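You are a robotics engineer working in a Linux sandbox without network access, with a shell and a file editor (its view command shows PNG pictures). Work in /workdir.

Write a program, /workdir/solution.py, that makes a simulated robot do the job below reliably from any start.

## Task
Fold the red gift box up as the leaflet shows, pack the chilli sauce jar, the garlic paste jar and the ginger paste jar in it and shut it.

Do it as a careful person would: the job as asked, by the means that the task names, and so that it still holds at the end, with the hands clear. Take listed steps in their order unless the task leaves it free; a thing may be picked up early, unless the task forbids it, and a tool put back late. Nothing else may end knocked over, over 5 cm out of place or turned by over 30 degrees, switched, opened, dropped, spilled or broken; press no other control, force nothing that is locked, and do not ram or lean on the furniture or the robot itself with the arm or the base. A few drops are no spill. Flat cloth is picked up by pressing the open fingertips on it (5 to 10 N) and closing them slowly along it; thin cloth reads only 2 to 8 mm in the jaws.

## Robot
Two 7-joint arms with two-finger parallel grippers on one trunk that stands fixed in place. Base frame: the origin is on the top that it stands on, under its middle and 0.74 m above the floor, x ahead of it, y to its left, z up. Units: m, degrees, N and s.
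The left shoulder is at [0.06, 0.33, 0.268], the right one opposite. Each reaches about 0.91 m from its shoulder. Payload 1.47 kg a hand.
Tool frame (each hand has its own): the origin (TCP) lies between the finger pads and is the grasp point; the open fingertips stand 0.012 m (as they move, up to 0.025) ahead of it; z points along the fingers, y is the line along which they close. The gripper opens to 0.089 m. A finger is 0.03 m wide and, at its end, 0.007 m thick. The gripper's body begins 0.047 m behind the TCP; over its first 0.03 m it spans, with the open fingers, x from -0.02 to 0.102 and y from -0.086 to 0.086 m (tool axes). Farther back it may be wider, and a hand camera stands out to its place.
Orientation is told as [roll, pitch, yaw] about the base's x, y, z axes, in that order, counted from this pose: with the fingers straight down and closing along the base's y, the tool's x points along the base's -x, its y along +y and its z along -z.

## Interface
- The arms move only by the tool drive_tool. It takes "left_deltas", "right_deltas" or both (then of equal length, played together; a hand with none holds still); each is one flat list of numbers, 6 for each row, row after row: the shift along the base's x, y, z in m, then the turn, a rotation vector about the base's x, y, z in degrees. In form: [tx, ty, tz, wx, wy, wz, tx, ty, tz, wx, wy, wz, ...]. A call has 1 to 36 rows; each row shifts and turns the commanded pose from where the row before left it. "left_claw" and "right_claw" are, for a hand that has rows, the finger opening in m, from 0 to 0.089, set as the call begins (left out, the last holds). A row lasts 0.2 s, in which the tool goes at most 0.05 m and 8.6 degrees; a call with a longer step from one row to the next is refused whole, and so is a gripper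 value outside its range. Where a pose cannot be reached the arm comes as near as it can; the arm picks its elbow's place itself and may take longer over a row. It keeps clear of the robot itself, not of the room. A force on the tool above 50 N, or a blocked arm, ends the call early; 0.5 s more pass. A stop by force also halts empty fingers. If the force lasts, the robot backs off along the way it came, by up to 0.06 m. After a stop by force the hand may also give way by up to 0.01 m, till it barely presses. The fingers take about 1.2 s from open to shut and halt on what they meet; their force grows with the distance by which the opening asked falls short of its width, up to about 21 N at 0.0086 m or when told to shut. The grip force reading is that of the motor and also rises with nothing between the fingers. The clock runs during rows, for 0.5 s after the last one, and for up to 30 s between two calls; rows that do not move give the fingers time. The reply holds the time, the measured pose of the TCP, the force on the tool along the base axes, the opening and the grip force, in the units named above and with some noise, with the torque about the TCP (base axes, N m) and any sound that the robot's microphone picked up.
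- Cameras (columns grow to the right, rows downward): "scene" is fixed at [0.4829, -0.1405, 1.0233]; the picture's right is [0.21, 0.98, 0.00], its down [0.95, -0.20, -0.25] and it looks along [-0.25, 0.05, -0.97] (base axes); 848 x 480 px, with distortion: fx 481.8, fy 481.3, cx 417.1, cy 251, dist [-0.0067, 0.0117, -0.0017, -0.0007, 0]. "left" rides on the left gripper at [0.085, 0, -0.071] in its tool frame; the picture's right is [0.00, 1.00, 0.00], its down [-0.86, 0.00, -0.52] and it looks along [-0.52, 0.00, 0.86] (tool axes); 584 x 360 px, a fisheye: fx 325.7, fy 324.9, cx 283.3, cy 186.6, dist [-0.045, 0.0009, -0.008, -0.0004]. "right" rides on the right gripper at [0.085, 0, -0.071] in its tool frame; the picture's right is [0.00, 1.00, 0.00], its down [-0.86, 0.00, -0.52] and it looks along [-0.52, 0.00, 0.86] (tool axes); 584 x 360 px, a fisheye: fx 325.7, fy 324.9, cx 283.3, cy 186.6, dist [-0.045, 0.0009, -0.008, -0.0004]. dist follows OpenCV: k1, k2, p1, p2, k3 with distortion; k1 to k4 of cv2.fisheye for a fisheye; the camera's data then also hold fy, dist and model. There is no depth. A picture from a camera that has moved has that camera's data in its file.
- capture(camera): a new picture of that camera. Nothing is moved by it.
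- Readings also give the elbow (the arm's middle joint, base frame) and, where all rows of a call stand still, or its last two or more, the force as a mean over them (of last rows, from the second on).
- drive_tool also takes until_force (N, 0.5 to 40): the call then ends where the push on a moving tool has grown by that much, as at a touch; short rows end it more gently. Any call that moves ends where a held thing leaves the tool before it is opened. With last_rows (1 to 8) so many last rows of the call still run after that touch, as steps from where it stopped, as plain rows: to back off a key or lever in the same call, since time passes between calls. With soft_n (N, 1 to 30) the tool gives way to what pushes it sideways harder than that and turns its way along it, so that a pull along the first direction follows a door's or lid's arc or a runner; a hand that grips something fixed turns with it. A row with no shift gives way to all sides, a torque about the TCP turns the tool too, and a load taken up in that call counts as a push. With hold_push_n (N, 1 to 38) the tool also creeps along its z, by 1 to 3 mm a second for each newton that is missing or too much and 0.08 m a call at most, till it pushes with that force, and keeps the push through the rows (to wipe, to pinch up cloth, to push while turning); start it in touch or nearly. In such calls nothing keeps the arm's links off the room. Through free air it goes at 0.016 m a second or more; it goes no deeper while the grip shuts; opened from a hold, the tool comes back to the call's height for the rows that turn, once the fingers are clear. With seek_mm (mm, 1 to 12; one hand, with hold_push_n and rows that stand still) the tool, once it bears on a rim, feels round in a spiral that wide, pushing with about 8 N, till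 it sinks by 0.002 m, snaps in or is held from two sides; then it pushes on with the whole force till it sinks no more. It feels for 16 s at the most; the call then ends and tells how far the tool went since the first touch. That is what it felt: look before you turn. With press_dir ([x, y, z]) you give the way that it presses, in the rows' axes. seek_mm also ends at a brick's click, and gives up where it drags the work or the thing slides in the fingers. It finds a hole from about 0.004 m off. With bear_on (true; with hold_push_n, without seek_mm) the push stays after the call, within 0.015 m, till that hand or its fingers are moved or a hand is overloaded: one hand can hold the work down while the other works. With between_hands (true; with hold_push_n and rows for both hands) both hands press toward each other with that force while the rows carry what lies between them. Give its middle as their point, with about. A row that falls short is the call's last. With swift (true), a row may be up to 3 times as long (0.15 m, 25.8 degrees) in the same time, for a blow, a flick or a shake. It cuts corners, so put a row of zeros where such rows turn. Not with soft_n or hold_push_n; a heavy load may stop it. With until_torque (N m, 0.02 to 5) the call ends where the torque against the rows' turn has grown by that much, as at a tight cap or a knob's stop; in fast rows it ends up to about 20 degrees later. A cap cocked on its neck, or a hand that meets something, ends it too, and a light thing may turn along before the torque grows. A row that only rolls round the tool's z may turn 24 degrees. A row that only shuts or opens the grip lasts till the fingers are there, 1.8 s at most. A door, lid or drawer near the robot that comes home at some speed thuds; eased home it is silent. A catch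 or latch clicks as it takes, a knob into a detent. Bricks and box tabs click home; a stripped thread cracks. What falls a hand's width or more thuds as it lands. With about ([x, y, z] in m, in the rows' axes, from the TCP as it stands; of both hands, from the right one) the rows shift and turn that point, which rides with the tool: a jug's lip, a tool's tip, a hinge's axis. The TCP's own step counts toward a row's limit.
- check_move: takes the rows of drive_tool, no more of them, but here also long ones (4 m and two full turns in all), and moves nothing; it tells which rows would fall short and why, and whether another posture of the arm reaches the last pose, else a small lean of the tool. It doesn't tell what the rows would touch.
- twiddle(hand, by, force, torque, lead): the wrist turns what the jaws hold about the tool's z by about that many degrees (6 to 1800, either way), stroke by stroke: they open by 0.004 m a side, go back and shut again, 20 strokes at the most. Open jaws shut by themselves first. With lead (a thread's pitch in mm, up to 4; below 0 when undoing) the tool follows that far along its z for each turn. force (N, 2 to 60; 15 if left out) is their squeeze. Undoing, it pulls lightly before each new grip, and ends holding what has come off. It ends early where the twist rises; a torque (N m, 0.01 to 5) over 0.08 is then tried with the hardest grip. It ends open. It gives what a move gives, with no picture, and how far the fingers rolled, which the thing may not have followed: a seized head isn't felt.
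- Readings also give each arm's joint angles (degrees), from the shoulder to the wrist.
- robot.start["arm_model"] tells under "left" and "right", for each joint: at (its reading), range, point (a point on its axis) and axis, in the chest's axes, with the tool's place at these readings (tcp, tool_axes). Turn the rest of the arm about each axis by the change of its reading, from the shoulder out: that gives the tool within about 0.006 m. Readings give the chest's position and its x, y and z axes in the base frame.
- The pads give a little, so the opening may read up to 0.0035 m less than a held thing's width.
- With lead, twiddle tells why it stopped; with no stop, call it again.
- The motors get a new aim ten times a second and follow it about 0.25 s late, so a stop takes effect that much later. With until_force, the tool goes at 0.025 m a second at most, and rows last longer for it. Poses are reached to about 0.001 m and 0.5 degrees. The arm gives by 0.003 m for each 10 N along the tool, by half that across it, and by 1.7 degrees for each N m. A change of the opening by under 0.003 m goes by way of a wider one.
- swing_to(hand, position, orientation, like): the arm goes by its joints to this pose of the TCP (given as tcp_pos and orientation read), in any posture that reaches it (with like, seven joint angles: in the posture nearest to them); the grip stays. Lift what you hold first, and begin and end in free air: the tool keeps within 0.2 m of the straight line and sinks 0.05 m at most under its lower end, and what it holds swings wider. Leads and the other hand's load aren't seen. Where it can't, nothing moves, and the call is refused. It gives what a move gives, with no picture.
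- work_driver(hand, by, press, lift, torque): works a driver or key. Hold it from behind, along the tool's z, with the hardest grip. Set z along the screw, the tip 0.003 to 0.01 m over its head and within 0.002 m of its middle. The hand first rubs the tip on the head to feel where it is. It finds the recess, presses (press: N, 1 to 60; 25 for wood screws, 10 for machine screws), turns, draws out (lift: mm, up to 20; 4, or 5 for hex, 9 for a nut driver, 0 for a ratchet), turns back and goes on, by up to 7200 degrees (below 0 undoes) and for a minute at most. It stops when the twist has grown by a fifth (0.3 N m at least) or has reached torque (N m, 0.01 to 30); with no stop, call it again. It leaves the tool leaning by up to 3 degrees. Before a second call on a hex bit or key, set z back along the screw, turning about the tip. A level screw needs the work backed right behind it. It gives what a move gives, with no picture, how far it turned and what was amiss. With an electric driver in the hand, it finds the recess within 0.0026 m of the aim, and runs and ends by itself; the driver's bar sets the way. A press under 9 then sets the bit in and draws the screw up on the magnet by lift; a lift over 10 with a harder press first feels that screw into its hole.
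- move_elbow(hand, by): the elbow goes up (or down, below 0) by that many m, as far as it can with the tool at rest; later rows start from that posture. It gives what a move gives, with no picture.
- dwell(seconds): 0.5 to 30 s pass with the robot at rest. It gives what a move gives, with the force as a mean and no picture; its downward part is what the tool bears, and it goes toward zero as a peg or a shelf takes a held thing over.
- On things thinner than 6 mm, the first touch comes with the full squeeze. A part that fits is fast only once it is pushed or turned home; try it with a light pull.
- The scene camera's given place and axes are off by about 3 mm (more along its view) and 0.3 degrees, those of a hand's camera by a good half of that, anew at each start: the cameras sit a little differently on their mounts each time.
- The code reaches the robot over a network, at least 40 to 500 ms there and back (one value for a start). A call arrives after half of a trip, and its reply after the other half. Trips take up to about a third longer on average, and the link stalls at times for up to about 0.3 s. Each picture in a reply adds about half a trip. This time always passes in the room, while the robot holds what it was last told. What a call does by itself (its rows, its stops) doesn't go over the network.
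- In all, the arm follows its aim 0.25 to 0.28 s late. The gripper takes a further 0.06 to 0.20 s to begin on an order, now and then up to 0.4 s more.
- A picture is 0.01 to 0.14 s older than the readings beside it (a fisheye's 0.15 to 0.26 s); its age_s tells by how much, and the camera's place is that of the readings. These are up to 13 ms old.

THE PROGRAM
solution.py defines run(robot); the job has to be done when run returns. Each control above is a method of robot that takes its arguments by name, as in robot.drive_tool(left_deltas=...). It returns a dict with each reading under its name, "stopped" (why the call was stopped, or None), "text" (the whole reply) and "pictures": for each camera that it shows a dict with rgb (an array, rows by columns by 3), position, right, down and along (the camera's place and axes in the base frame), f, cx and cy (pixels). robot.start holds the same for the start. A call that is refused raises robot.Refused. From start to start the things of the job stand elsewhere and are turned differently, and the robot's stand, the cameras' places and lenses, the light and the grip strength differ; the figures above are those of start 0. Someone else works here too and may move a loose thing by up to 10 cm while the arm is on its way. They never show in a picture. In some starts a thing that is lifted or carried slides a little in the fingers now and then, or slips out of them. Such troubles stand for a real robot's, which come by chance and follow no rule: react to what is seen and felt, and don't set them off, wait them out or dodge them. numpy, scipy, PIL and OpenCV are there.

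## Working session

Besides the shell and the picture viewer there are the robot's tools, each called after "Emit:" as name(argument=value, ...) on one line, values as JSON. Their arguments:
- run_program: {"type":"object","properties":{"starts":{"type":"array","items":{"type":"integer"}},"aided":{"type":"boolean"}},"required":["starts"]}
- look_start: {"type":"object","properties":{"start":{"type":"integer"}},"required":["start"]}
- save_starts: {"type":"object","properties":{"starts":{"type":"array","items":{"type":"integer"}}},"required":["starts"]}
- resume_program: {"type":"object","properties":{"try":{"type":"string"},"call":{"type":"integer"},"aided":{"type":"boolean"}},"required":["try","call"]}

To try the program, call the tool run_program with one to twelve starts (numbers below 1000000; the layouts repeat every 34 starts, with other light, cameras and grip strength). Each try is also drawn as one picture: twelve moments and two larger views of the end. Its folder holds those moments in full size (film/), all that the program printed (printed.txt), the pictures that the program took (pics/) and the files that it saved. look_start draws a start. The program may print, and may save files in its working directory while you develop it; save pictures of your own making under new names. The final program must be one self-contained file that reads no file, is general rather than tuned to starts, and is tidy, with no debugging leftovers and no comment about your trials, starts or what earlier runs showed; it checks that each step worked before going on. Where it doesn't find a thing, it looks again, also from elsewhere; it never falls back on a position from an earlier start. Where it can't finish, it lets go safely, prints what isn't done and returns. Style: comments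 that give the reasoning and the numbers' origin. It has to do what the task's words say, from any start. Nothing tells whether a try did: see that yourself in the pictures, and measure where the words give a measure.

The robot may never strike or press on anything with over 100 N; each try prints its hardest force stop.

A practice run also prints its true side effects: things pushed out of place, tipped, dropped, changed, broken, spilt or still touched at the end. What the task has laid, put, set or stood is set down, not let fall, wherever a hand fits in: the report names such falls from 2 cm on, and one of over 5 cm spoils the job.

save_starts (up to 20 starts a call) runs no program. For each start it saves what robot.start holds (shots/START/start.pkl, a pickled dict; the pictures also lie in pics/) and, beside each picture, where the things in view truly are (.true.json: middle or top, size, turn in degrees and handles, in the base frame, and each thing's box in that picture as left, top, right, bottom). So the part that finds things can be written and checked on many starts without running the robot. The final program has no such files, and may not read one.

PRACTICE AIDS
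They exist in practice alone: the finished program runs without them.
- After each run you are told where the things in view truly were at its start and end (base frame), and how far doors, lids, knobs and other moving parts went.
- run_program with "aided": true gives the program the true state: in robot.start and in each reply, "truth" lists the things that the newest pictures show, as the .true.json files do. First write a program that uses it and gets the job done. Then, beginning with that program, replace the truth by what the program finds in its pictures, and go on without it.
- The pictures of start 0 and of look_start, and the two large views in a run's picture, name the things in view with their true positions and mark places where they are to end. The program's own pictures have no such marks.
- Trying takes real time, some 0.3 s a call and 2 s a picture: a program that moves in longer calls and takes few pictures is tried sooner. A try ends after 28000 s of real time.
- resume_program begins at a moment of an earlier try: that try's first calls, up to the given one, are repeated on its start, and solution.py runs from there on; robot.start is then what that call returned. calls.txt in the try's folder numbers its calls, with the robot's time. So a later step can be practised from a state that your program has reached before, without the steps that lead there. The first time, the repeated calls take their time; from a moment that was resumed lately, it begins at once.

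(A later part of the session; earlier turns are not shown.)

View /workdir/w/sheet0.png

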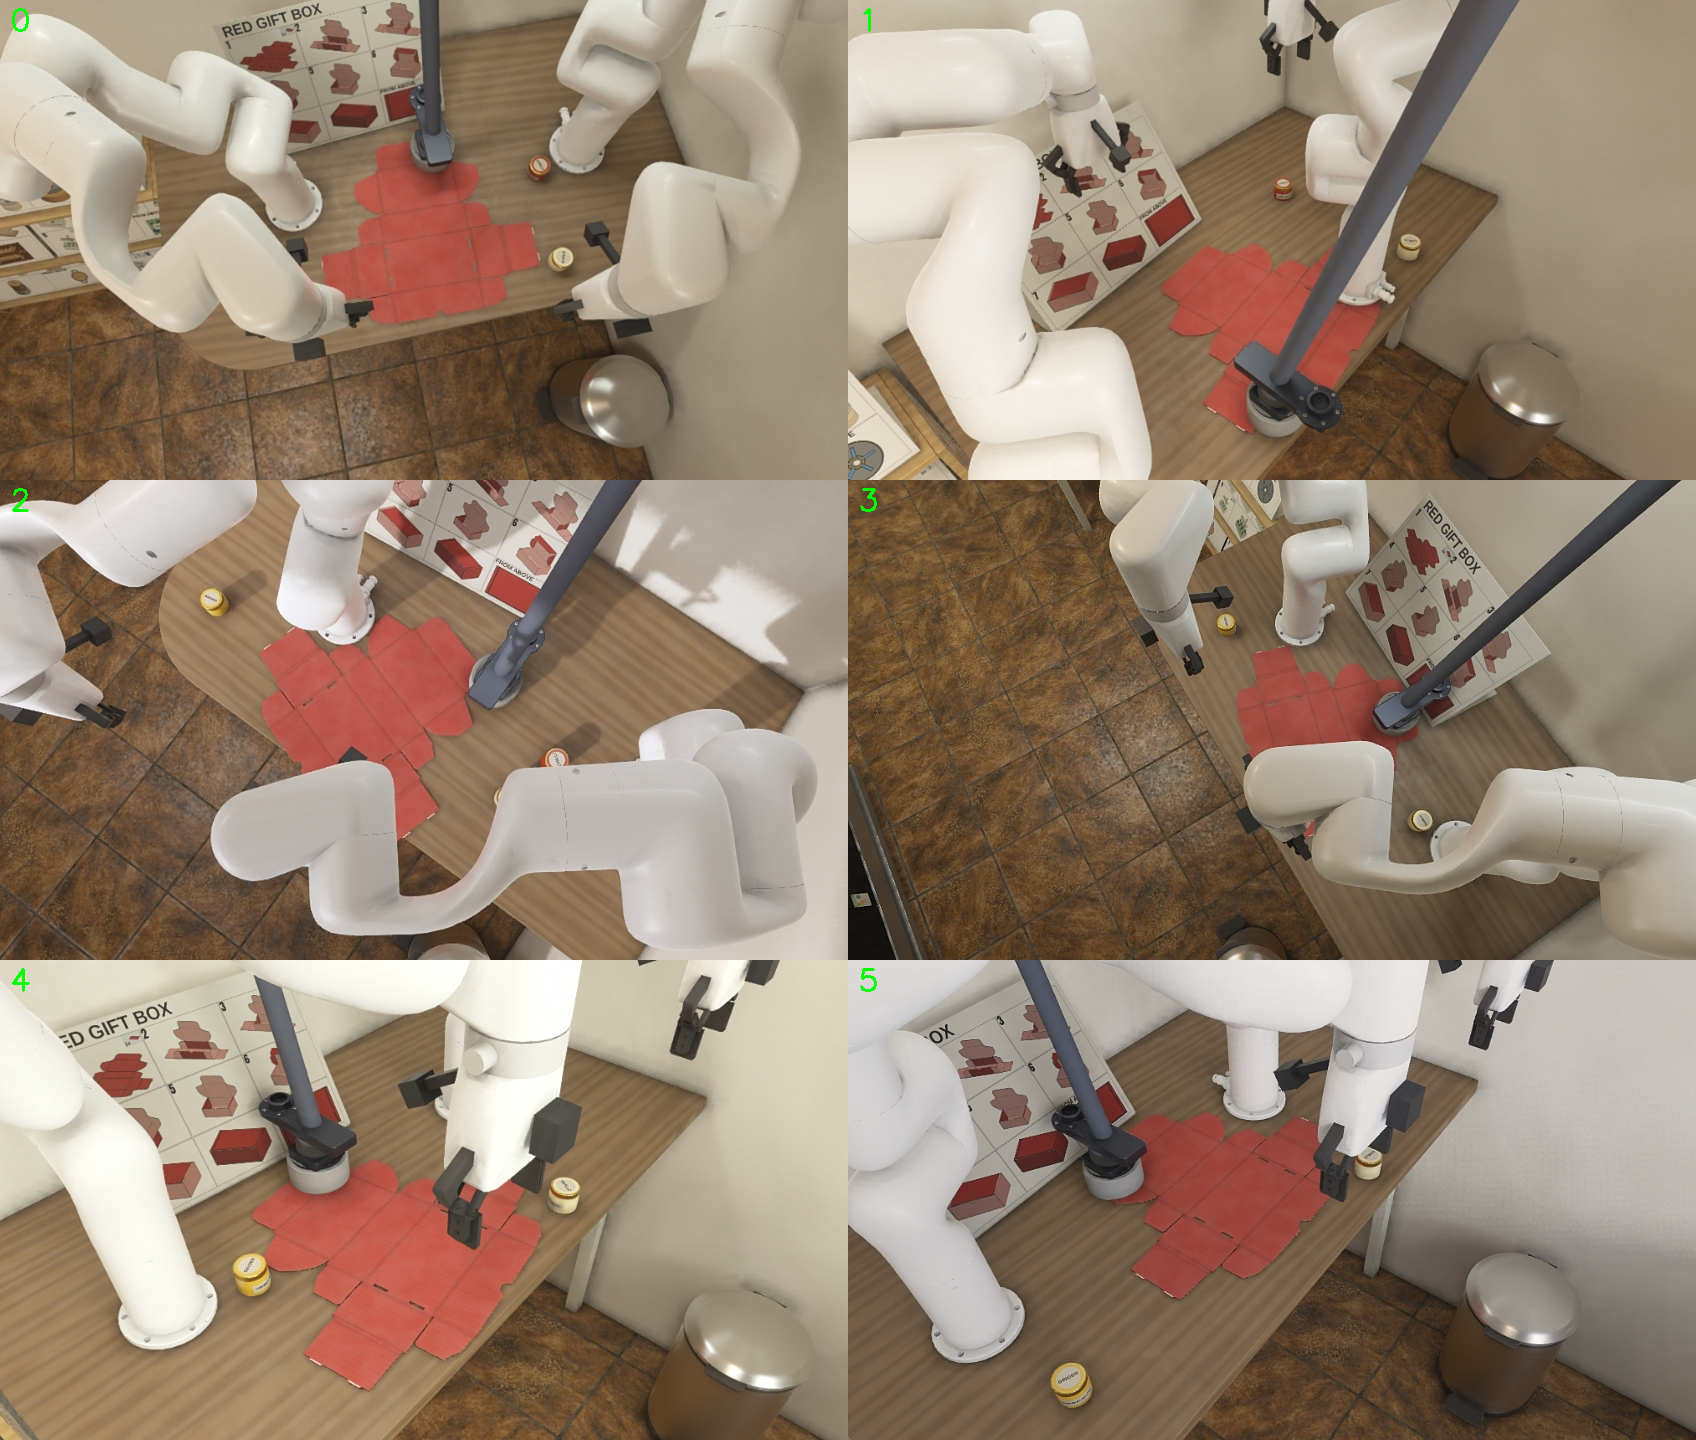

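View /workdir/w/sheet6.png

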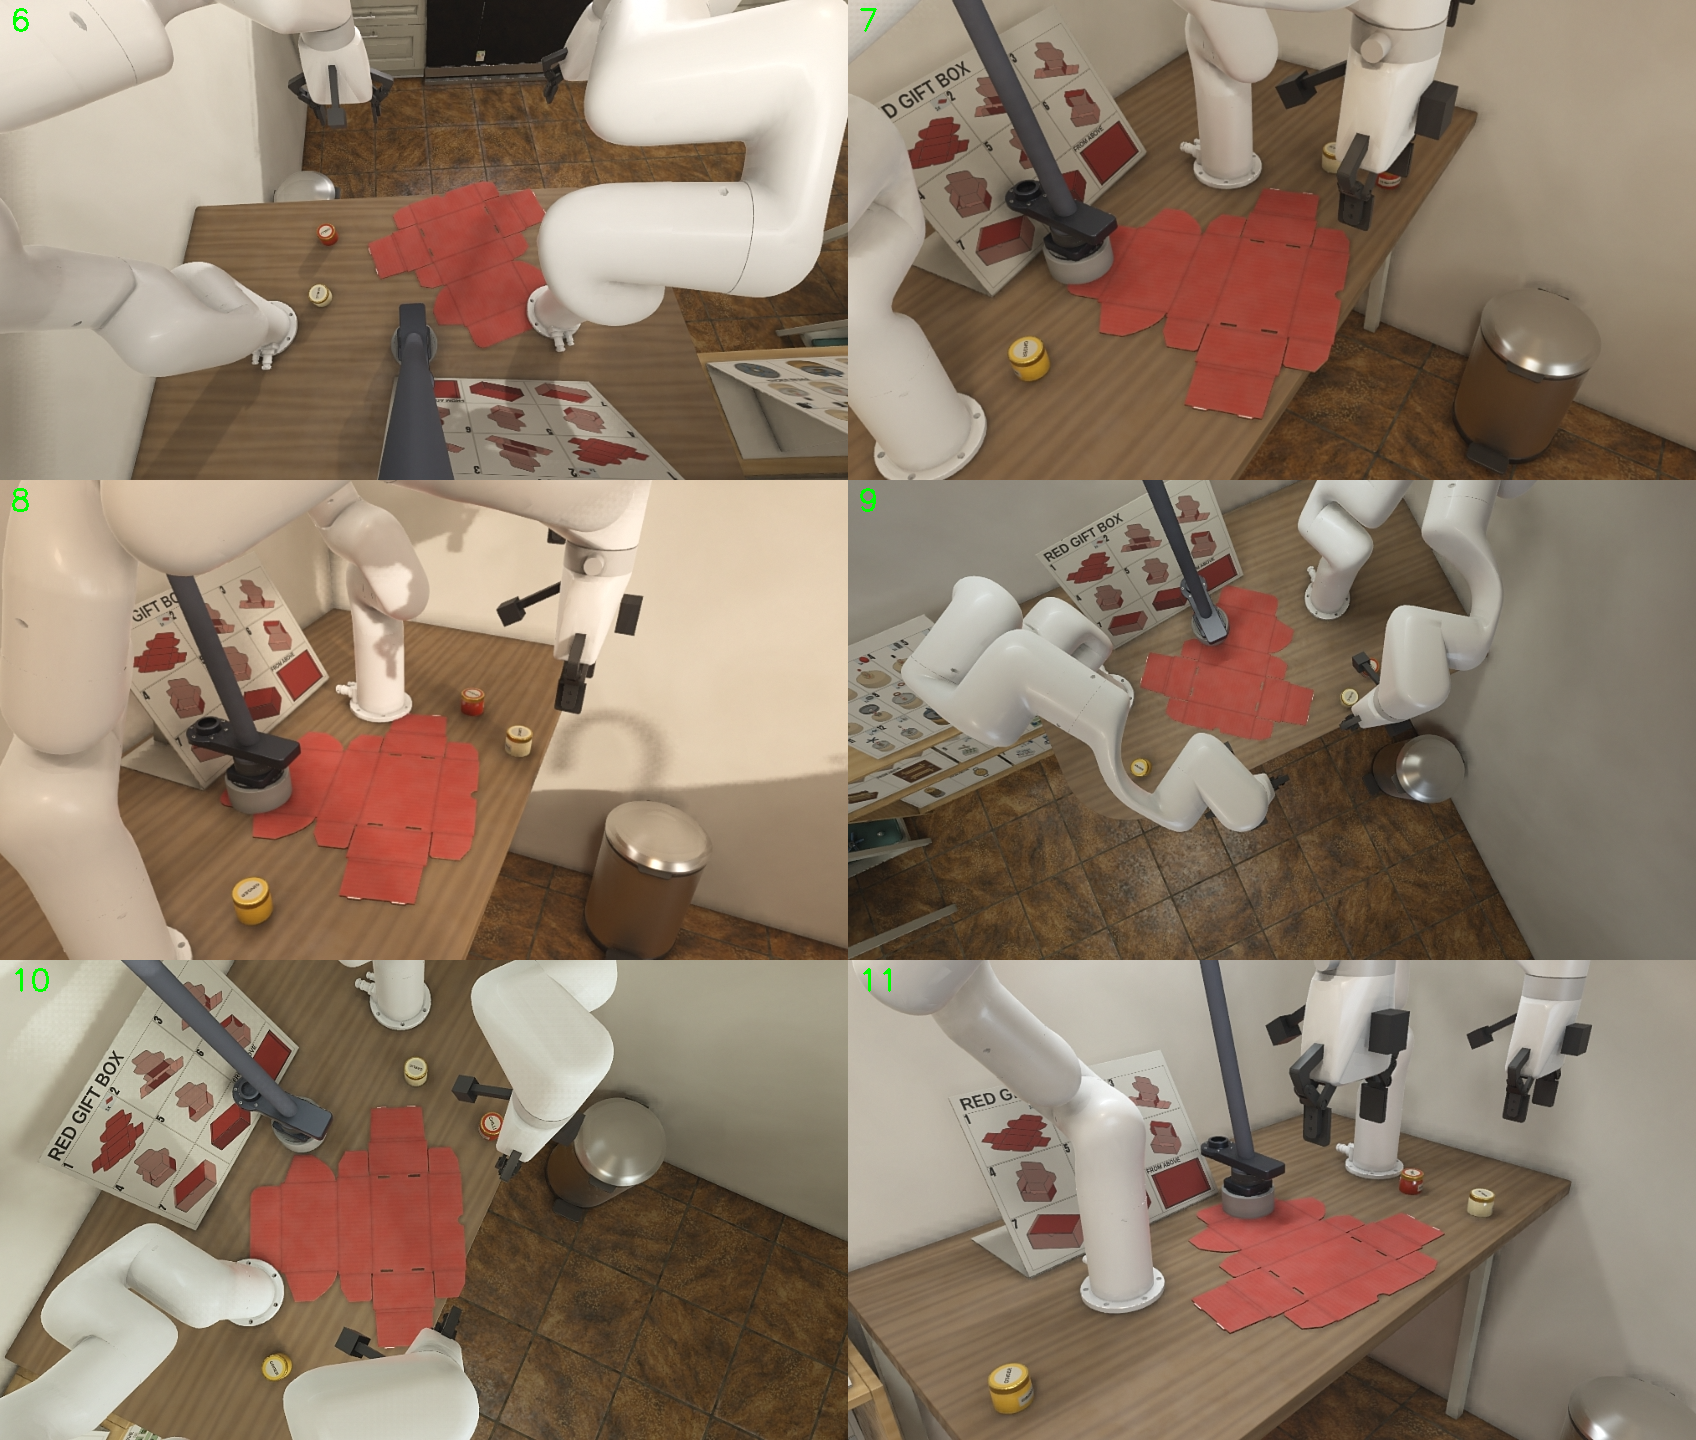

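View /workdir/w/sheet12.png

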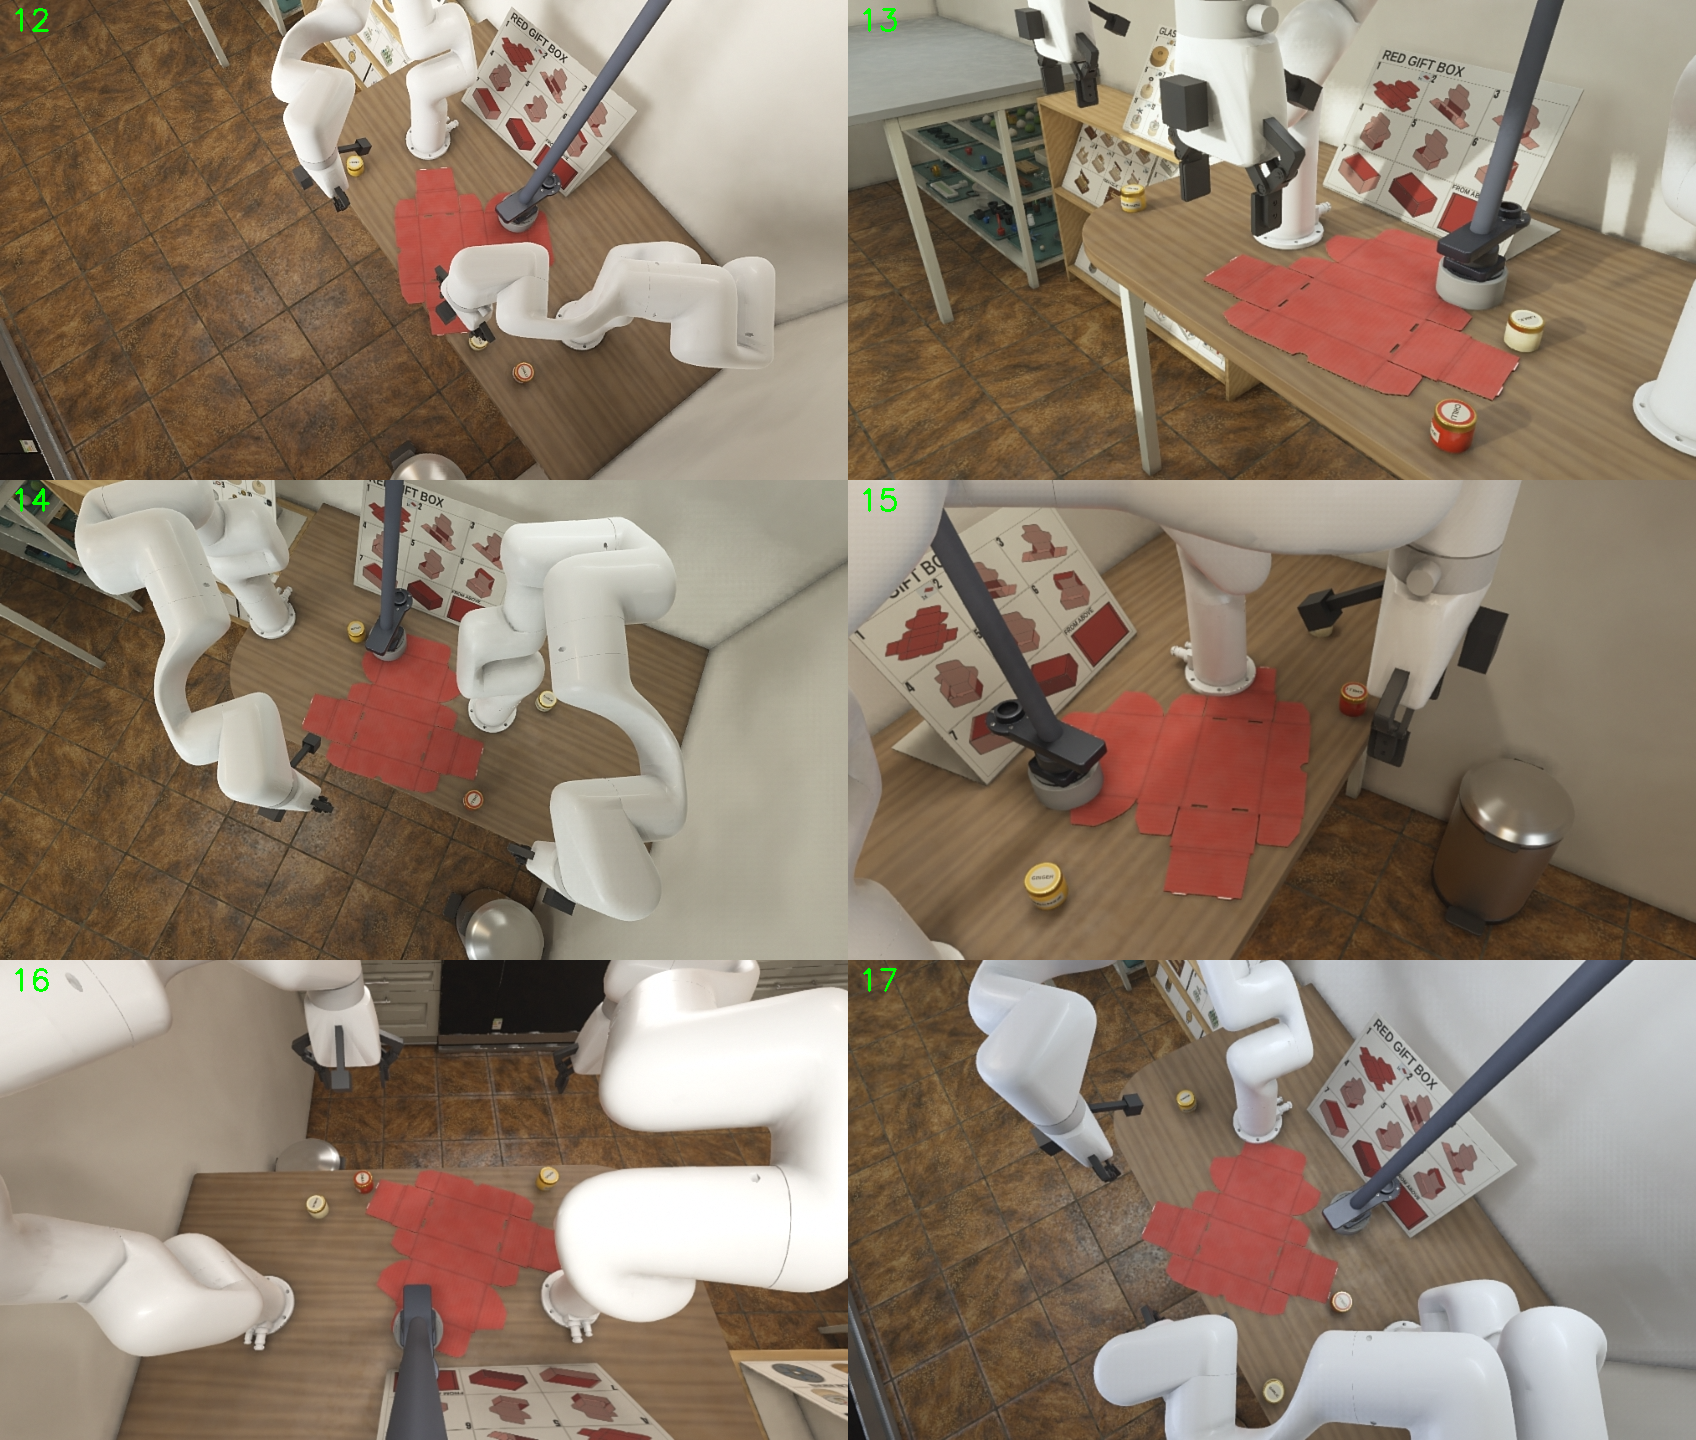

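```bash
cd /workdir; python3 -c "
import pickle,cv2,numpy as np,json
ims=[]
for s in range(18,34):
    d=pickle.load(open(f'shots/{s}/start.pkl','rb'))
    im=d['pictures']['scene']['rgb'][:,:,::-1].copy()
    im=cv2.resize(im,(500,283),interpolation=cv2.INTER_AREA)
    cv2.putText(im,str(s),(10,30),0,1,(0,255,0),2)
    ims.append(im)
cv2.imwrite('w/rest.png',np.vstack([np.hstack(ims[i:i+4]) for i in (0,4,8,12)]))
d=pickle.load(open(f'shots/0/start.pkl','rb'))
im=d['pictures']['scene']['rgb'][:,:,::-1]
cv2.imwrite('w/leaf.png',cv2.resize(im[0:160,200:460],None,fx=5,fy=5,interpolation=cv2.INTER_CUBIC))
"
```

```text
(no output)
```

View /workdir/w/rest.png

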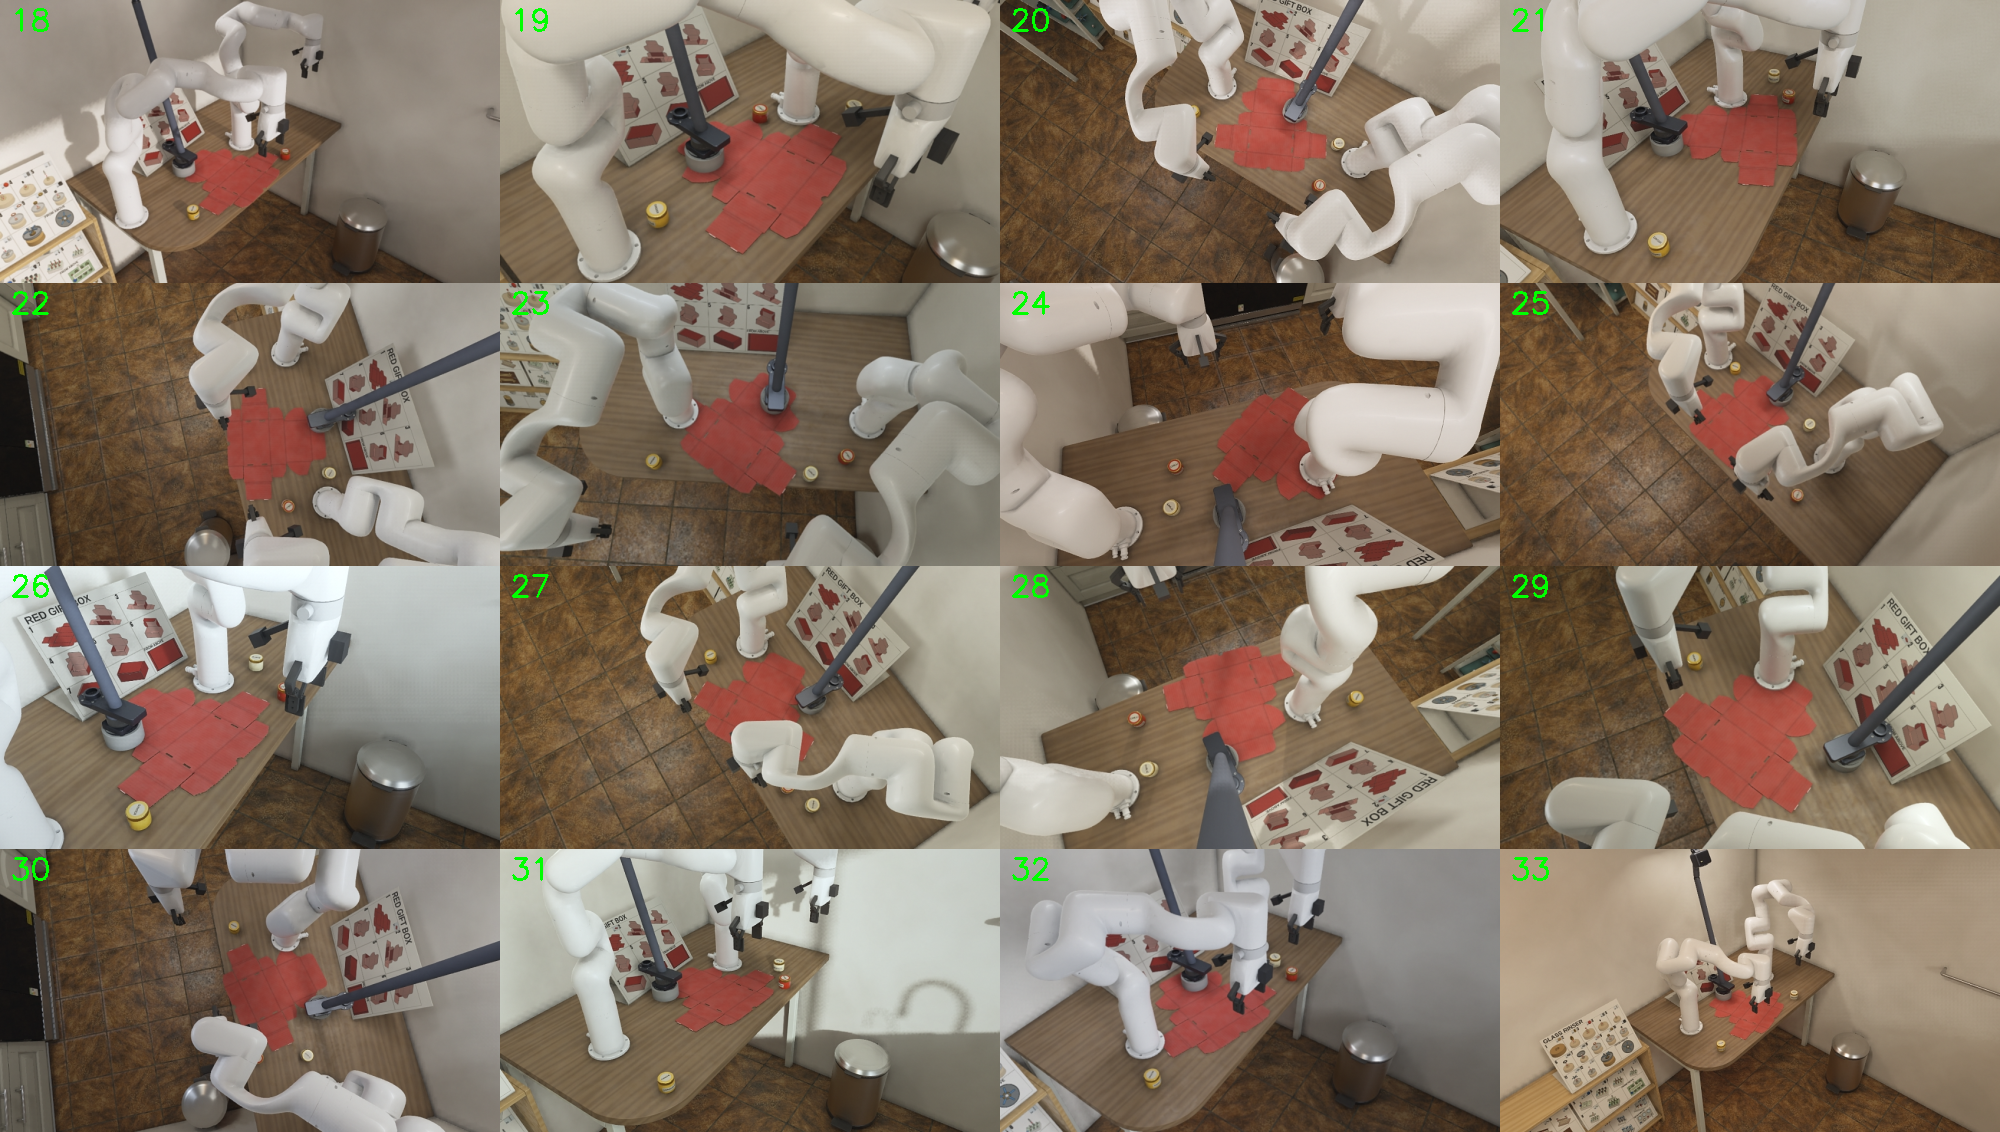

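```bash
cd /workdir; cat > w/parts.py <<'E'
import json,numpy as np,collections,glob
acc=collections.defaultdict(list)
for s in range(34):
    T={}
    for c in ('scene','left','right'):
        for x in json.load(open(f'shots/{s}/pics/000_{c}.true.json'))['things']: T[x['name']]=x
    b=T['red gift box']
    a=np.array(T['red gift box right outer wall']['centre'])-np.array(T['red gift box left outer wall']['centre']) if 'red gift box right outer wall' in T and 'red gift box left outer wall' in T else None
    if a is None: continue
    u=a/np.linalg.norm(a); v=np.cross([0,0,1],u)
    R=np.array([u,v,[0,0,1]]); c=np.array(b['centre']); c[2]=0
    for n,x in T.items():
        if 'gift' not in n: acc[n].append(0); continue
        for k in ('centre','pivot','top'):
            if k in x: acc[n+'|'+k].append(R@(np.array(x[k])-c))
        if 'handles' in x: acc[n+'|handle'].append(R@(np.array(x['handles'][0])-c))
        if 'axis' in x: acc[n+'|axis'].append(R@np.array(x['axis']))
        if 'shut_open' in x: acc[n+'|so'].append(x['shut_open']+[x['now']])
for k in sorted(acc):
    print(k,len(acc[k]),np.round(np.mean(acc[k],0),4),np.round(np.std(acc[k],0),4))
E
python3 w/parts.py
```

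```text
chilli sauce jar 30 0.0 0.0
garlic paste jar 30 0.0 0.0
ginger paste jar 30 0.0 0.0
red gift box back wall|axis 15 [ 1.0011 -0.0011  0.    ] [0.0031 0.0039 0.    ]
red gift box back wall|centre 15 [0.     0.0892 0.002 ] [0.0004 0.0004 0.    ]
red gift box back wall|pivot 15 [-0.      0.0565  0.002 ] [0.0004 0.0004 0.    ]
red gift box back wall|so 15 [90.  0.  0.] [0. 0. 0.]
red gift box front wall|axis 30 [-1.0007e+00  9.0000e-04  0.0000e+00] [0.0029 0.0034 0.    ]
red gift box front wall|centre 30 [-0.0001 -0.0887  0.002 ] [0.0005 0.0004 0.    ]
red gift box front wall|pivot 30 [ 0.0001 -0.0566  0.002 ] [0.0005 0.0004 0.    ]
red gift box front wall|so 30 [90.  0.  0.] [0. 0. 0.]
red gift box inside|top 30 [0.    0.004 0.003] [0.0005 0.0003 0.    ]
red gift box left back ear|axis 21 [4.0000e-04 1.0012e+00 0.0000e+00] [0.0034 0.0027 0.    ]
red gift box left back ear|centre 21 [-0.12    0.0875  0.002 ] [0.0005 0.0004 0.    ]
red gift box left back ear|handle 21 [-0.1394  0.0836  0.002 ] [0.0005 0.0005 0.    ]
red gift box left back ear|pivot 21 [-0.0949  0.0897  0.002 ] [0.0004 0.0005 0.    ]
red gift box left back ear|so 21 [90.  0.  0.] [0. 0. 0.]
red gift box left front ear|axis 30 [9.0000e-04 1.0007e+00 0.0000e+00] [0.0034 0.0029 0.    ]
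red gift box left front ear|centre 30 [-0.12   -0.0876  0.002 ] [0.0005 0.0005 0.    ]
red gift box left front ear|handle 30 [-0.1394 -0.0837  0.002 ] [0.0005 0.0005 0.    ]
red gift box left front ear|pivot 30 [-0.0949 -0.0898  0.002 ] [0.0005 0.0005 0.    ]
red gift box left front ear|so 30 [90.  0.  0.] [0. 0. 0.]
red gift box left inner wall|axis 28 [1.000e-03 1.001e+00 0.000e+00] [0.0035 0.0026 0.    ]
red gift box left inner wall|centre 28 [-0.2021 -0.      0.002 ] [0.0004 0.0005 0.    ]
red gift box left inner wall|handle 28 [-0.2265  0.      0.002 ] [0.0004 0.0005 0.    ]
red gift box left inner wall|pivot 28 [-1.701e-01 -1.000e-04  2.000e-03] [0.0004 0.0005 0.    ]
red gift box left inner wall|so 28 [90.  0.  0.] [0. 0. 0.]
red gift box left lid wing|axis 3 [0.0039 1.0006 0.    ] [0.0023 0.0014 0.    ]
red gift box left lid wing|centre 3 [-0.1106  0.1766  0.002 ] [0.0007 0.0004 0.    ]
red gift box left lid wing|handle 3 [-0.1349  0.1879  0.002 ] [0.0005 0.0006 0.    ]
red gift box left lid wing|pivot 3 [-0.0871  0.1748  0.002 ] [0.0005 0.0001 0.    ]
red gift box left lid wing|so 3 [90.  0.  0.] [0. 0. 0.]
red gift box left outer wall|axis 30 [9.0000e-04 1.0007e+00 0.0000e+00] [0.0034 0.0029 0.    ]
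red gift box left outer wall|centre 30 [-0.1309  0.      0.002 ] [0.0004 0.0004 0.    ]
red gift box left outer wall|pivot 30 [-0.0983  0.      0.002 ] [0.0004 0.0005 0.    ]
red gift box left outer wall|so 30 [90.  0.  0.] [0. 0. 0.]
red gift box left wall top|axis 29 [1.0000e-03 1.0008e+00 0.0000e+00] [0.0034 0.0028 0.    ]
red gift box left wall top|centre 29 [-0.1668  0.      0.002 ] [0.0005 0.0004 0.    ]
red gift box left wall top|pivot 29 [-1.633e-01 -1.000e-04  2.000e-03] [0.0004 0.0004 0.    ]
red gift box left wall top|so 29 [90.  0.  0.] [0. 0. 0.]
red gift box lid|axis 1 [ 1.0018 -0.0071  0.    ] [0. 0. 0.]
red gift box lid|centre 1 [0.     0.1762 0.002 ] [0. 0. 0.]
red gift box lid|pivot 1 [-0.0006  0.1212  0.002 ] [0. 0. 0.]
red gift box lid|so 1 [90.  0.  0.] [0. 0. 0.]
red gift box right back ear|axis 14 [-0.001  -0.9996  0.    ] [0.0032 0.0031 0.    ]
red gift box right back ear|centre 14 [0.1201 0.0877 0.002 ] [0.0005 0.0004 0.    ]
red gift box right back ear|handle 14 [0.1393 0.0838 0.002 ] [0.0005 0.0005 0.    ]
red gift box right back ear|pivot 14 [0.0949 0.0898 0.002 ] [0.0004 0.0004 0.    ]
red gift box right back ear|so 14 [90.  0.  0.] [0. 0. 0.]
red gift box right front ear|axis 30 [-9.0000e-04 -1.0007e+00  0.0000e+00] [0.0034 0.0029 0.    ]
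red gift box right front ear|centre 30 [ 0.1201 -0.0876  0.002 ] [0.0005 0.0005 0.    ]
red gift box right front ear|handle 30 [ 0.1394 -0.0837  0.002 ] [0.0004 0.0005 0.    ]
red gift box right front ear|pivot 30 [ 0.0949 -0.0898  0.002 ] [0.0005 0.0004 0.    ]
red gift box right front ear|so 30 [90.  0.  0.] [0. 0. 0.]
red gift box right inner wall|axis 28 [-7.0000e-04 -1.0007e+00  0.0000e+00] [0.0033 0.003  0.    ]
red gift box right inner wall|centre 28 [2.022e-01 1.000e-04 2.000e-03] [0.0004 0.0005 0.    ]
red gift box right inner wall|handle 28 [ 2.265e-01 -1.000e-04  2.000e-03] [0.0004 0.0005 0.    ]
red gift box right inner wall|pivot 28 [ 0.1701 -0.      0.002 ] [0.0004 0.0005 0.    ]
red gift box right inner wall|so 28 [90.  0.  0.] [0. 0. 0.]
red gift box right lid wing|axis 2 [-6.000e-04 -9.956e-01  0.000e+00] [0.0007 0.0008 0.    ]
red gift box right lid wing|centre 2 [0.111 0.177 0.002] [0.0004 0.0004 0.    ]
red gift box right lid wing|handle 2 [0.1351 0.1881 0.002 ] [0.0002 0.     0.    ]
red gift box right lid wing|pivot 2 [0.0869 0.1752 0.002 ] [0. 0. 0.]
red gift box right lid wing|so 2 [90.  0.  0.] [0. 0. 0.]
red gift box right outer wall|axis 30 [-9.0000e-04 -1.0007e+00  0.0000e+00] [0.0034 0.0029 0.    ]
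red gift box right outer wall|centre 30 [0.131 0.    0.002] [0.0005 0.0004 0.    ]
red gift box right outer wall|pivot 30 [ 0.0982 -0.0001  0.002 ] [0.0004 0.0004 0.    ]
red gift box right outer wall|so 30 [90.  0.  0.] [0. 0. 0.]
red gift box right wall top|axis 28 [-8.0000e-04 -1.0005e+00  0.0000e+00] [0.0033 0.0029 0.    ]
red gift box right wall top|centre 28 [ 0.1668 -0.      0.002 ] [0.0004 0.0005 0.    ]
red gift box right wall top|pivot 28 [0.1634 0.     0.002 ] [0.0005 0.0005 0.    ]
red gift box right wall top|so 28 [90.  0.  0.] [0. 0. 0.]
red gift box|centre 30 [0.    0.    0.002] [0. 0. 0.]
```

View /workdir/w/leaf.png

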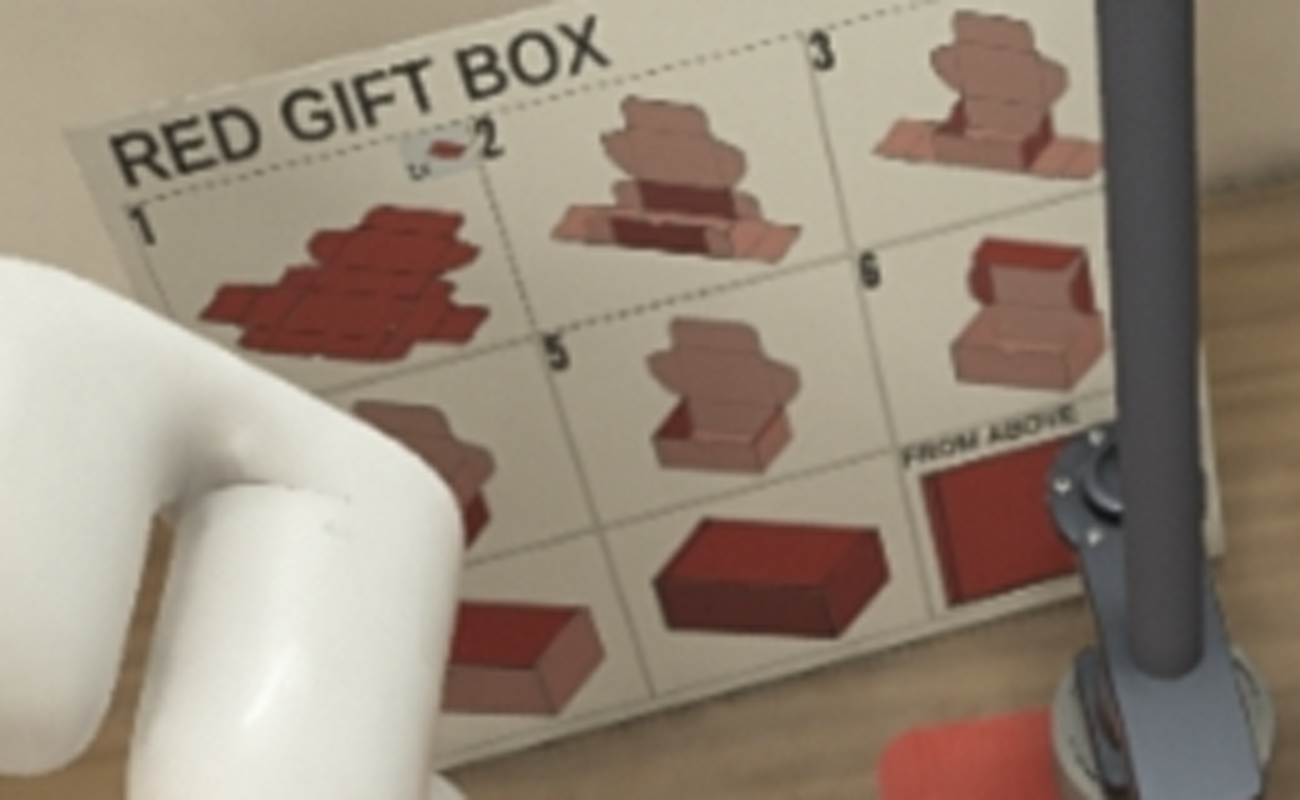

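```bash
cd /workdir; cat > w/lib.py <<'E'
import numpy as np, cv2, json, pickle
from scipy.spatial.transform import Rotation as Rot
R0=np.diag([-1.,1,-1])
def rpy(r,p,y): return Rot.from_euler('xyz',[r,p,y],degrees=True).as_matrix()@R0
def to_rpy(R): return Rot.from_matrix(R@R0).as_euler('xyz',degrees=True)
def rv(v): return Rot.from_rotvec(np.asarray(v,float),degrees=True).as_matrix()
def unit(v): v=np.asarray(v,float); return v/np.linalg.norm(v)
def frame(z,y):
    z=unit(z); y=np.asarray(y,float); y=unit(y-z*(y@z)); return np.column_stack([np.cross(y,z),y,z])
class Bot:
    def __init__(s,robot):
        s.r=robot; s.last=robot.start; s.truth={}; s.note(robot.start); s.sync()
    def sync(s):
        s.cmd={h:s.pose(h) for h in ('left','right')}
    def pose(s,h): return np.array(s.last[h+'_tcp_pos'],float), rpy(*s.last[h+'_orientation'])
    def note(s,o):
        if 'left_tcp_pos' in o: s.last=o
        t=o.get('truth')
        if t:
            if isinstance(t,dict): t=t.get('things',t)
            for x in t: s.truth[x['name'].replace('red gift box ','')]=x
    def cap(s,c):
        o=s.r.capture(camera=c); s.note(o); return o['pictures'][c]
    def go(s,left=None,right=None,v=0.04,w=7.0,lc=None,rc=None,hold=0,**kw):
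        """left/right: list of (p,R) waypoints (equal length)"""
        W={h:(x if isinstance(x,list) else [x]) for h,x in (('left',left),('right',right)) if x is not None}
        n=max(len(x) for x in W.values())
        cur={h:s.cmd[h] for h in W}; rows={h:[] for h in W}; poses={h:[] for h in W}
        for i in range(n):
            k=1; seg={}
            for h in W:
                p,R=W[h][min(i,len(W[h])-1)]
                p=cur[h][0] if p is None else np.asarray(p,float); R=cur[h][1] if R is None else R
                d=p-cur[h][0]; r=Rot.from_matrix(R@cur[h][1].T).as_rotvec(degrees=True)
                seg[h]=(d,r); k=max(k,int(np.ceil(np.linalg.norm(d)/v-1e-6)),int(np.ceil(np.linalg.norm(r)/w-1e-6)))
                cur[h]=(p,R)
            for h in W: rows[h]+=[np.r_[seg[h][0]/k,seg[h][1]/k]]*k
        for h in W: rows[h]+=[np.zeros(6)]*hold
        N=len(next(iter(rows.values())))
        for a in range(0,N,36):
            args={h+'_deltas':[float(x) for x in np.ravel(rows[h][a:a+36])] for h in W}
            if lc is not None and 'left' in W: args['left_claw']=lc
            if rc is not None and 'right' in W: args['right_claw']=rc
            o=s.r.drive_tool(**args,**kw); s.note(o)
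            if o['stopped']:
                print('STOP',o['stopped']); 
                for h in W: s.cmd[h]=s.pose(h)
                return o
        for h in W:
            s.cmd[h]=cur[h]
            e=np.linalg.norm(s.pose(h)[0]-cur[h][0])
            if 'hold_push_n' in kw or 'soft_n' in kw: s.cmd[h]=s.pose(h)
            elif e>0.006: print('SHORT',h,np.round(s.pose(h)[0]-cur[h][0],4),o['text'][:300]); s.cmd[h]=s.pose(h)
        return o
    def angles(s):
        return ' '.join(f"{''.join(w[0] for w in k.split()).upper() if k!='lid' else 'LID'}={x['now']:.0f}" for k,x in s.truth.items() if 'now' in x)
E
cat > w/e1.py <<'E'
def run(robot):
    b=Bot(robot)
    print(type(robot.start.get('truth')), [a for a in dir(robot) if not a.startswith('_')])
    o=b.go(left=([0.27,0.05,0.25],rpy(0,25,0)),right=([0.35,-0.45,0.30],rpy(0,0,0)))
    print(o.keys()); print(o['text']); print(list(o['pictures']))
    b.cap('left'); b.cap('scene')
    o=b.go(left=([0.25,-0.06,0.15],rpy(0,25,0)))
    b.cap('left')
    o=b.go(left=([0.30,0.10,0.2],rpy(0,0,0)))
    o=b.go(right=([0.30,-0.16,0.2],rpy(0,0,0)))
    o=b.go(right=([0.05,-0.14,0.27],rpy(0,55,0)))
    b.cap('right'); b.cap('scene')
    for k,x in b.truth.items(): print(k,x)
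E
cat > mk.sh <<'E'
#!/bin/bash
cat w/lib.py "$@" > solution.py
E
chmod +x mk.sh; ./mk.sh w/e1.py
```

```text
(no output)
```

Emit:
run_program(starts=[0], aided=true)

```text
start 0: the program ran to its end; ended at 11 s after 10 calls; force stops 0; side effects: none; picture: runs/003_start0/film.png
truly, at the start (base frame, m): red gift box middle [0.251, -0.059, 0.002], turned 88.0 degrees; chilli sauce jar middle [0.097, 0.223, 0.02], turned 16.0 degrees; red gift box inside top [0.247, -0.058, 0.003], turned 88.0 degrees; garlic paste jar middle [0.31, 0.214, 0.02], turned 159.0 degrees; ginger paste jar middle [0.27, -0.418, 0.02], turned 119.0 degrees; red gift box right front ear middle [0.344, 0.058, 0.002], turned to -0.0 degrees (shut 90.0, open 0.0); red gift box left front ear middle [0.334, -0.182, 0.002], turned to -0.0 degrees (shut 90.0, open 0.0); red gift box right inner wall middle [0.26, 0.143, 0.002], turned to 0.0 degrees (shut 90.0, open 0.0); red gift box left inner wall middle [0.242, -0.261, 0.002], turned to 0.0 degrees (shut 90.0, open 0.0); red gift box left wall top middle [0.244, -0.225, 0.002], turned to 0.0 degrees (shut 90.0, open 0.0); red gift box right wall top middle [0.258, 0.108, 0.002], turned to 0.0 degrees (shut 90.0, open 0.0); red gift box left outer wall middle [0.245, -0.189, 0.002], turned to -0.0 degrees (shut 90.0, open 0.0); red gift box right outer wall middle [0.257, 0.072, 0.002], turned to -0.0 degrees (shut 90.0, open 0.0); red gift box front wall middle [0.34, -0.062, 0.002], turned to 0.0 degrees (shut 90.0, open 0.0); red gift box left back ear middle [0.158, -0.175, 0.002], turned to 0.0 degrees (shut 90.0, open 0.0); red gift box right back ear middle [0.169, 0.065, 0.002], turned to 0.0 degrees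 (shut 90.0, open 0.0)
truly, at the end (base frame, m): red gift box middle [0.251, -0.059, 0.002], turned 88.0 degrees; chilli sauce jar middle [0.097, 0.223, 0.02], turned 16.0 degrees; red gift box inside top [0.247, -0.058, 0.003], turned 88.0 degrees; garlic paste jar middle [0.31, 0.214, 0.02], turned 159.0 degrees; ginger paste jar middle [0.27, -0.418, 0.02], turned 119.0 degrees; red gift box right wall top middle [0.258, 0.108, 0.002], turned to 0.0 degrees (shut 90.0, open 0.0); red gift box right outer wall middle [0.257, 0.072, 0.002], turned to -0.0 degrees (shut 90.0, open 0.0); red gift box right front ear middle [0.344, 0.058, 0.002], turned to -0.0 degrees (shut 90.0, open 0.0); red gift box right inner wall middle [0.26, 0.143, 0.002], turned to 0.0 degrees (shut 90.0, open 0.0); red gift box right back ear middle [0.169, 0.065, 0.002], turned to 0.0 degrees (shut 90.0, open 0.0); red gift box front wall middle [0.34, -0.062, 0.002], turned to 0.0 degrees (shut 90.0, open 0.0); red gift box left lid wing middle [0.07, -0.162, 0.002], turned to 0.0 degrees (shut 90.0, open 0.0); red gift box lid middle [0.075, -0.051, 0.002], turned to -0.0 degrees (shut 90.0, open 0.0); red gift box back wall middle [0.162, -0.055, 0.002], turned to -0.0 degrees (shut 90.0, open 0.0); gift box leaflet middle [-0.176, -0.164, 0.133], turned 95.0 degrees; red gift box tuck flap middle [-0.009, -0.047, 0.002], turned to -0.0 degrees (shut 90.0, open 0.0)
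truly, parts that move: red gift box right front ear turns from 90 (shut) to 0 (open) degrees: -0 at the start, -0 to -0 on the way, -0 at the end; red gift box left front ear turns from 90 (shut) to 0 (open) degrees: -0 at the start, -0 to -0 on the way, -0 at the end; red gift box right inner wall turns from 90 (shut) to 0 (open) degrees: 0 at the start, 0 to 0 on the way, 0 at the end; red gift box left inner wall turns from 90 (shut) to 0 (open) degrees: 0 at the start, 0 to 0 on the way, 0 at the end; red gift box left wall top turns from 90 (shut) to 0 (open) degrees: 0 at the start, 0 to 0 on the way, 0 at the end; red gift box right wall top turns from 90 (shut) to 0 (open) degrees: 0 at the start, 0 to 0 on the way, 0 at the end; red gift box left outer wall turns from 90 (shut) to 0 (open) degrees: -0 at the start, -0 to -0 on the way, -0 at the end; red gift box right outer wall turns from 90 (shut) to 0 (open) degrees: -0 at the start, -0 to -0 on the way, -0 at the end
ght wall top', 'centre': [0.258, 0.108, 0.002], 'moves': 'turns', 'axis': [1.0, -0.04, 0.0], 'pivot': [0.258, 0.105, 0.002], 'now': 0.0, 'shut_open': [90.0, 0.0]}
left outer wall {'name': 'red gift box left outer wall', 'centre': [0.245, -0.189, 0.002], 'moves': 'turns', 'axis': [-1.0, 0.04, 0.0], 'pivot': [0.247, -0.157, 0.002], 'now': -0.0, 'shut_open': [90.0, 0.0]}
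right outer wall {'name': 'red gift box right outer wall', 'centre': [0.257, 0.072, 0.002], 'moves': 'turns', 'axis': [1.0, -0.04, 0.0], 'pivot': [0.255, 0.04, 0.002], 'now': -0.0, 'shut_open': [90.0, 0.0]}
front wall {'name': 'red gift box front wall', 'centre': [0.34, -0.062, 0.002], 'moves': 'turns', 'axis': [-0.04, -1.0, 0.0], 'pivot': [0.308, -0.061, 0.002], 'now': 0.0, 'shut_open': [90.0, 0.0]}
left back ear {'name': 'red gift box left back ear', 'centre': [0.158, -0.175, 0.002], 'handles': [[0.161, -0.194, 0.002]], 'moves': 'turns', 'axis': [-1.0, 0.04, 0.0], 'pivot': [0.157, -0.15, 0.002], 'now': 0.0, 'shut_open': [90.0, 0.0]}
right back ear {'name': 'red gift box right back ear', 'centre': [0.169, 0.065, 0.002], 'handles': [[0.173, 0.084, 0.002]], 'moves': 'turns', 'axis': [1.0, -0.04, 0.0], 'pivot': [0.166, 0.04, 0.002], 'now': 0.0, 'shut_open': [90.0, 0.0]}
back wall {'name': 'red gift box back wall', 'centre': [0.162, -0.055, 0.002], 'moves': 'turns', 'axis': [0.04, 1.0, 0.0], 'pivot': [0.195, -0.056, 0.002], 'now': -0.0, 'shut_open': [90.0, 0.0]}
right lid wing {'name': 'red gift box right lid wing', 'centre': [0.079, 0.06, 0.002], 'handles': [[0.069, 0.084, 0.002]], 'moves': 'turns', 'axis': [1.0, -0.04, 0.0], 'pivot': [0.08, 0.036, 0.002], 'now': 0.0, 'shut_open': [90.0, 0.0]}
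lid {'name': 'red gift box lid', 'centre': [0.075, -0.051, 0.002], 'moves': 'turns', 'axis': [0.04, 1.0, 0.0], 'pivot': [0.13, -0.053, 0.002], 'now': -0.0, 'shut_open': [90.0, 0.0]}
left lid wing {'name': 'red gift box left lid wing', 'centre': [0.07, -0.162, 0.002], 'handles': [[0.058, -0.185, 0.002]], 'moves': 'turns', 'axis': [-1.0, 0.04, 0.0], 'pivot': [0.073, -0.138, 0.002], 'now': 0.0, 'shut_open': [90.0, 0.0]}
gift box leaflet {'name': 'gift box leaflet', 'centre': [-0.176, -0.164, 0.133], 'size': [0.42, 0.193, 0.265], 'yaw': 95.0, 'tilt': 0, 'foot_top_z': [0.0, 0.265]}
tuck flap {'name': 'red gift box tuck flap', 'centre': [-0.009, -0.047, 0.002], 'handles': [[-0.03, -0.046, 0.002]], 'moves': 'turns', 'axis': [0.04, 1.0, 0.0], 'pivot': [0.02, -0.049, 0.002], 'now': -0.0, 'shut_open': [90.0, 0.0]}
```

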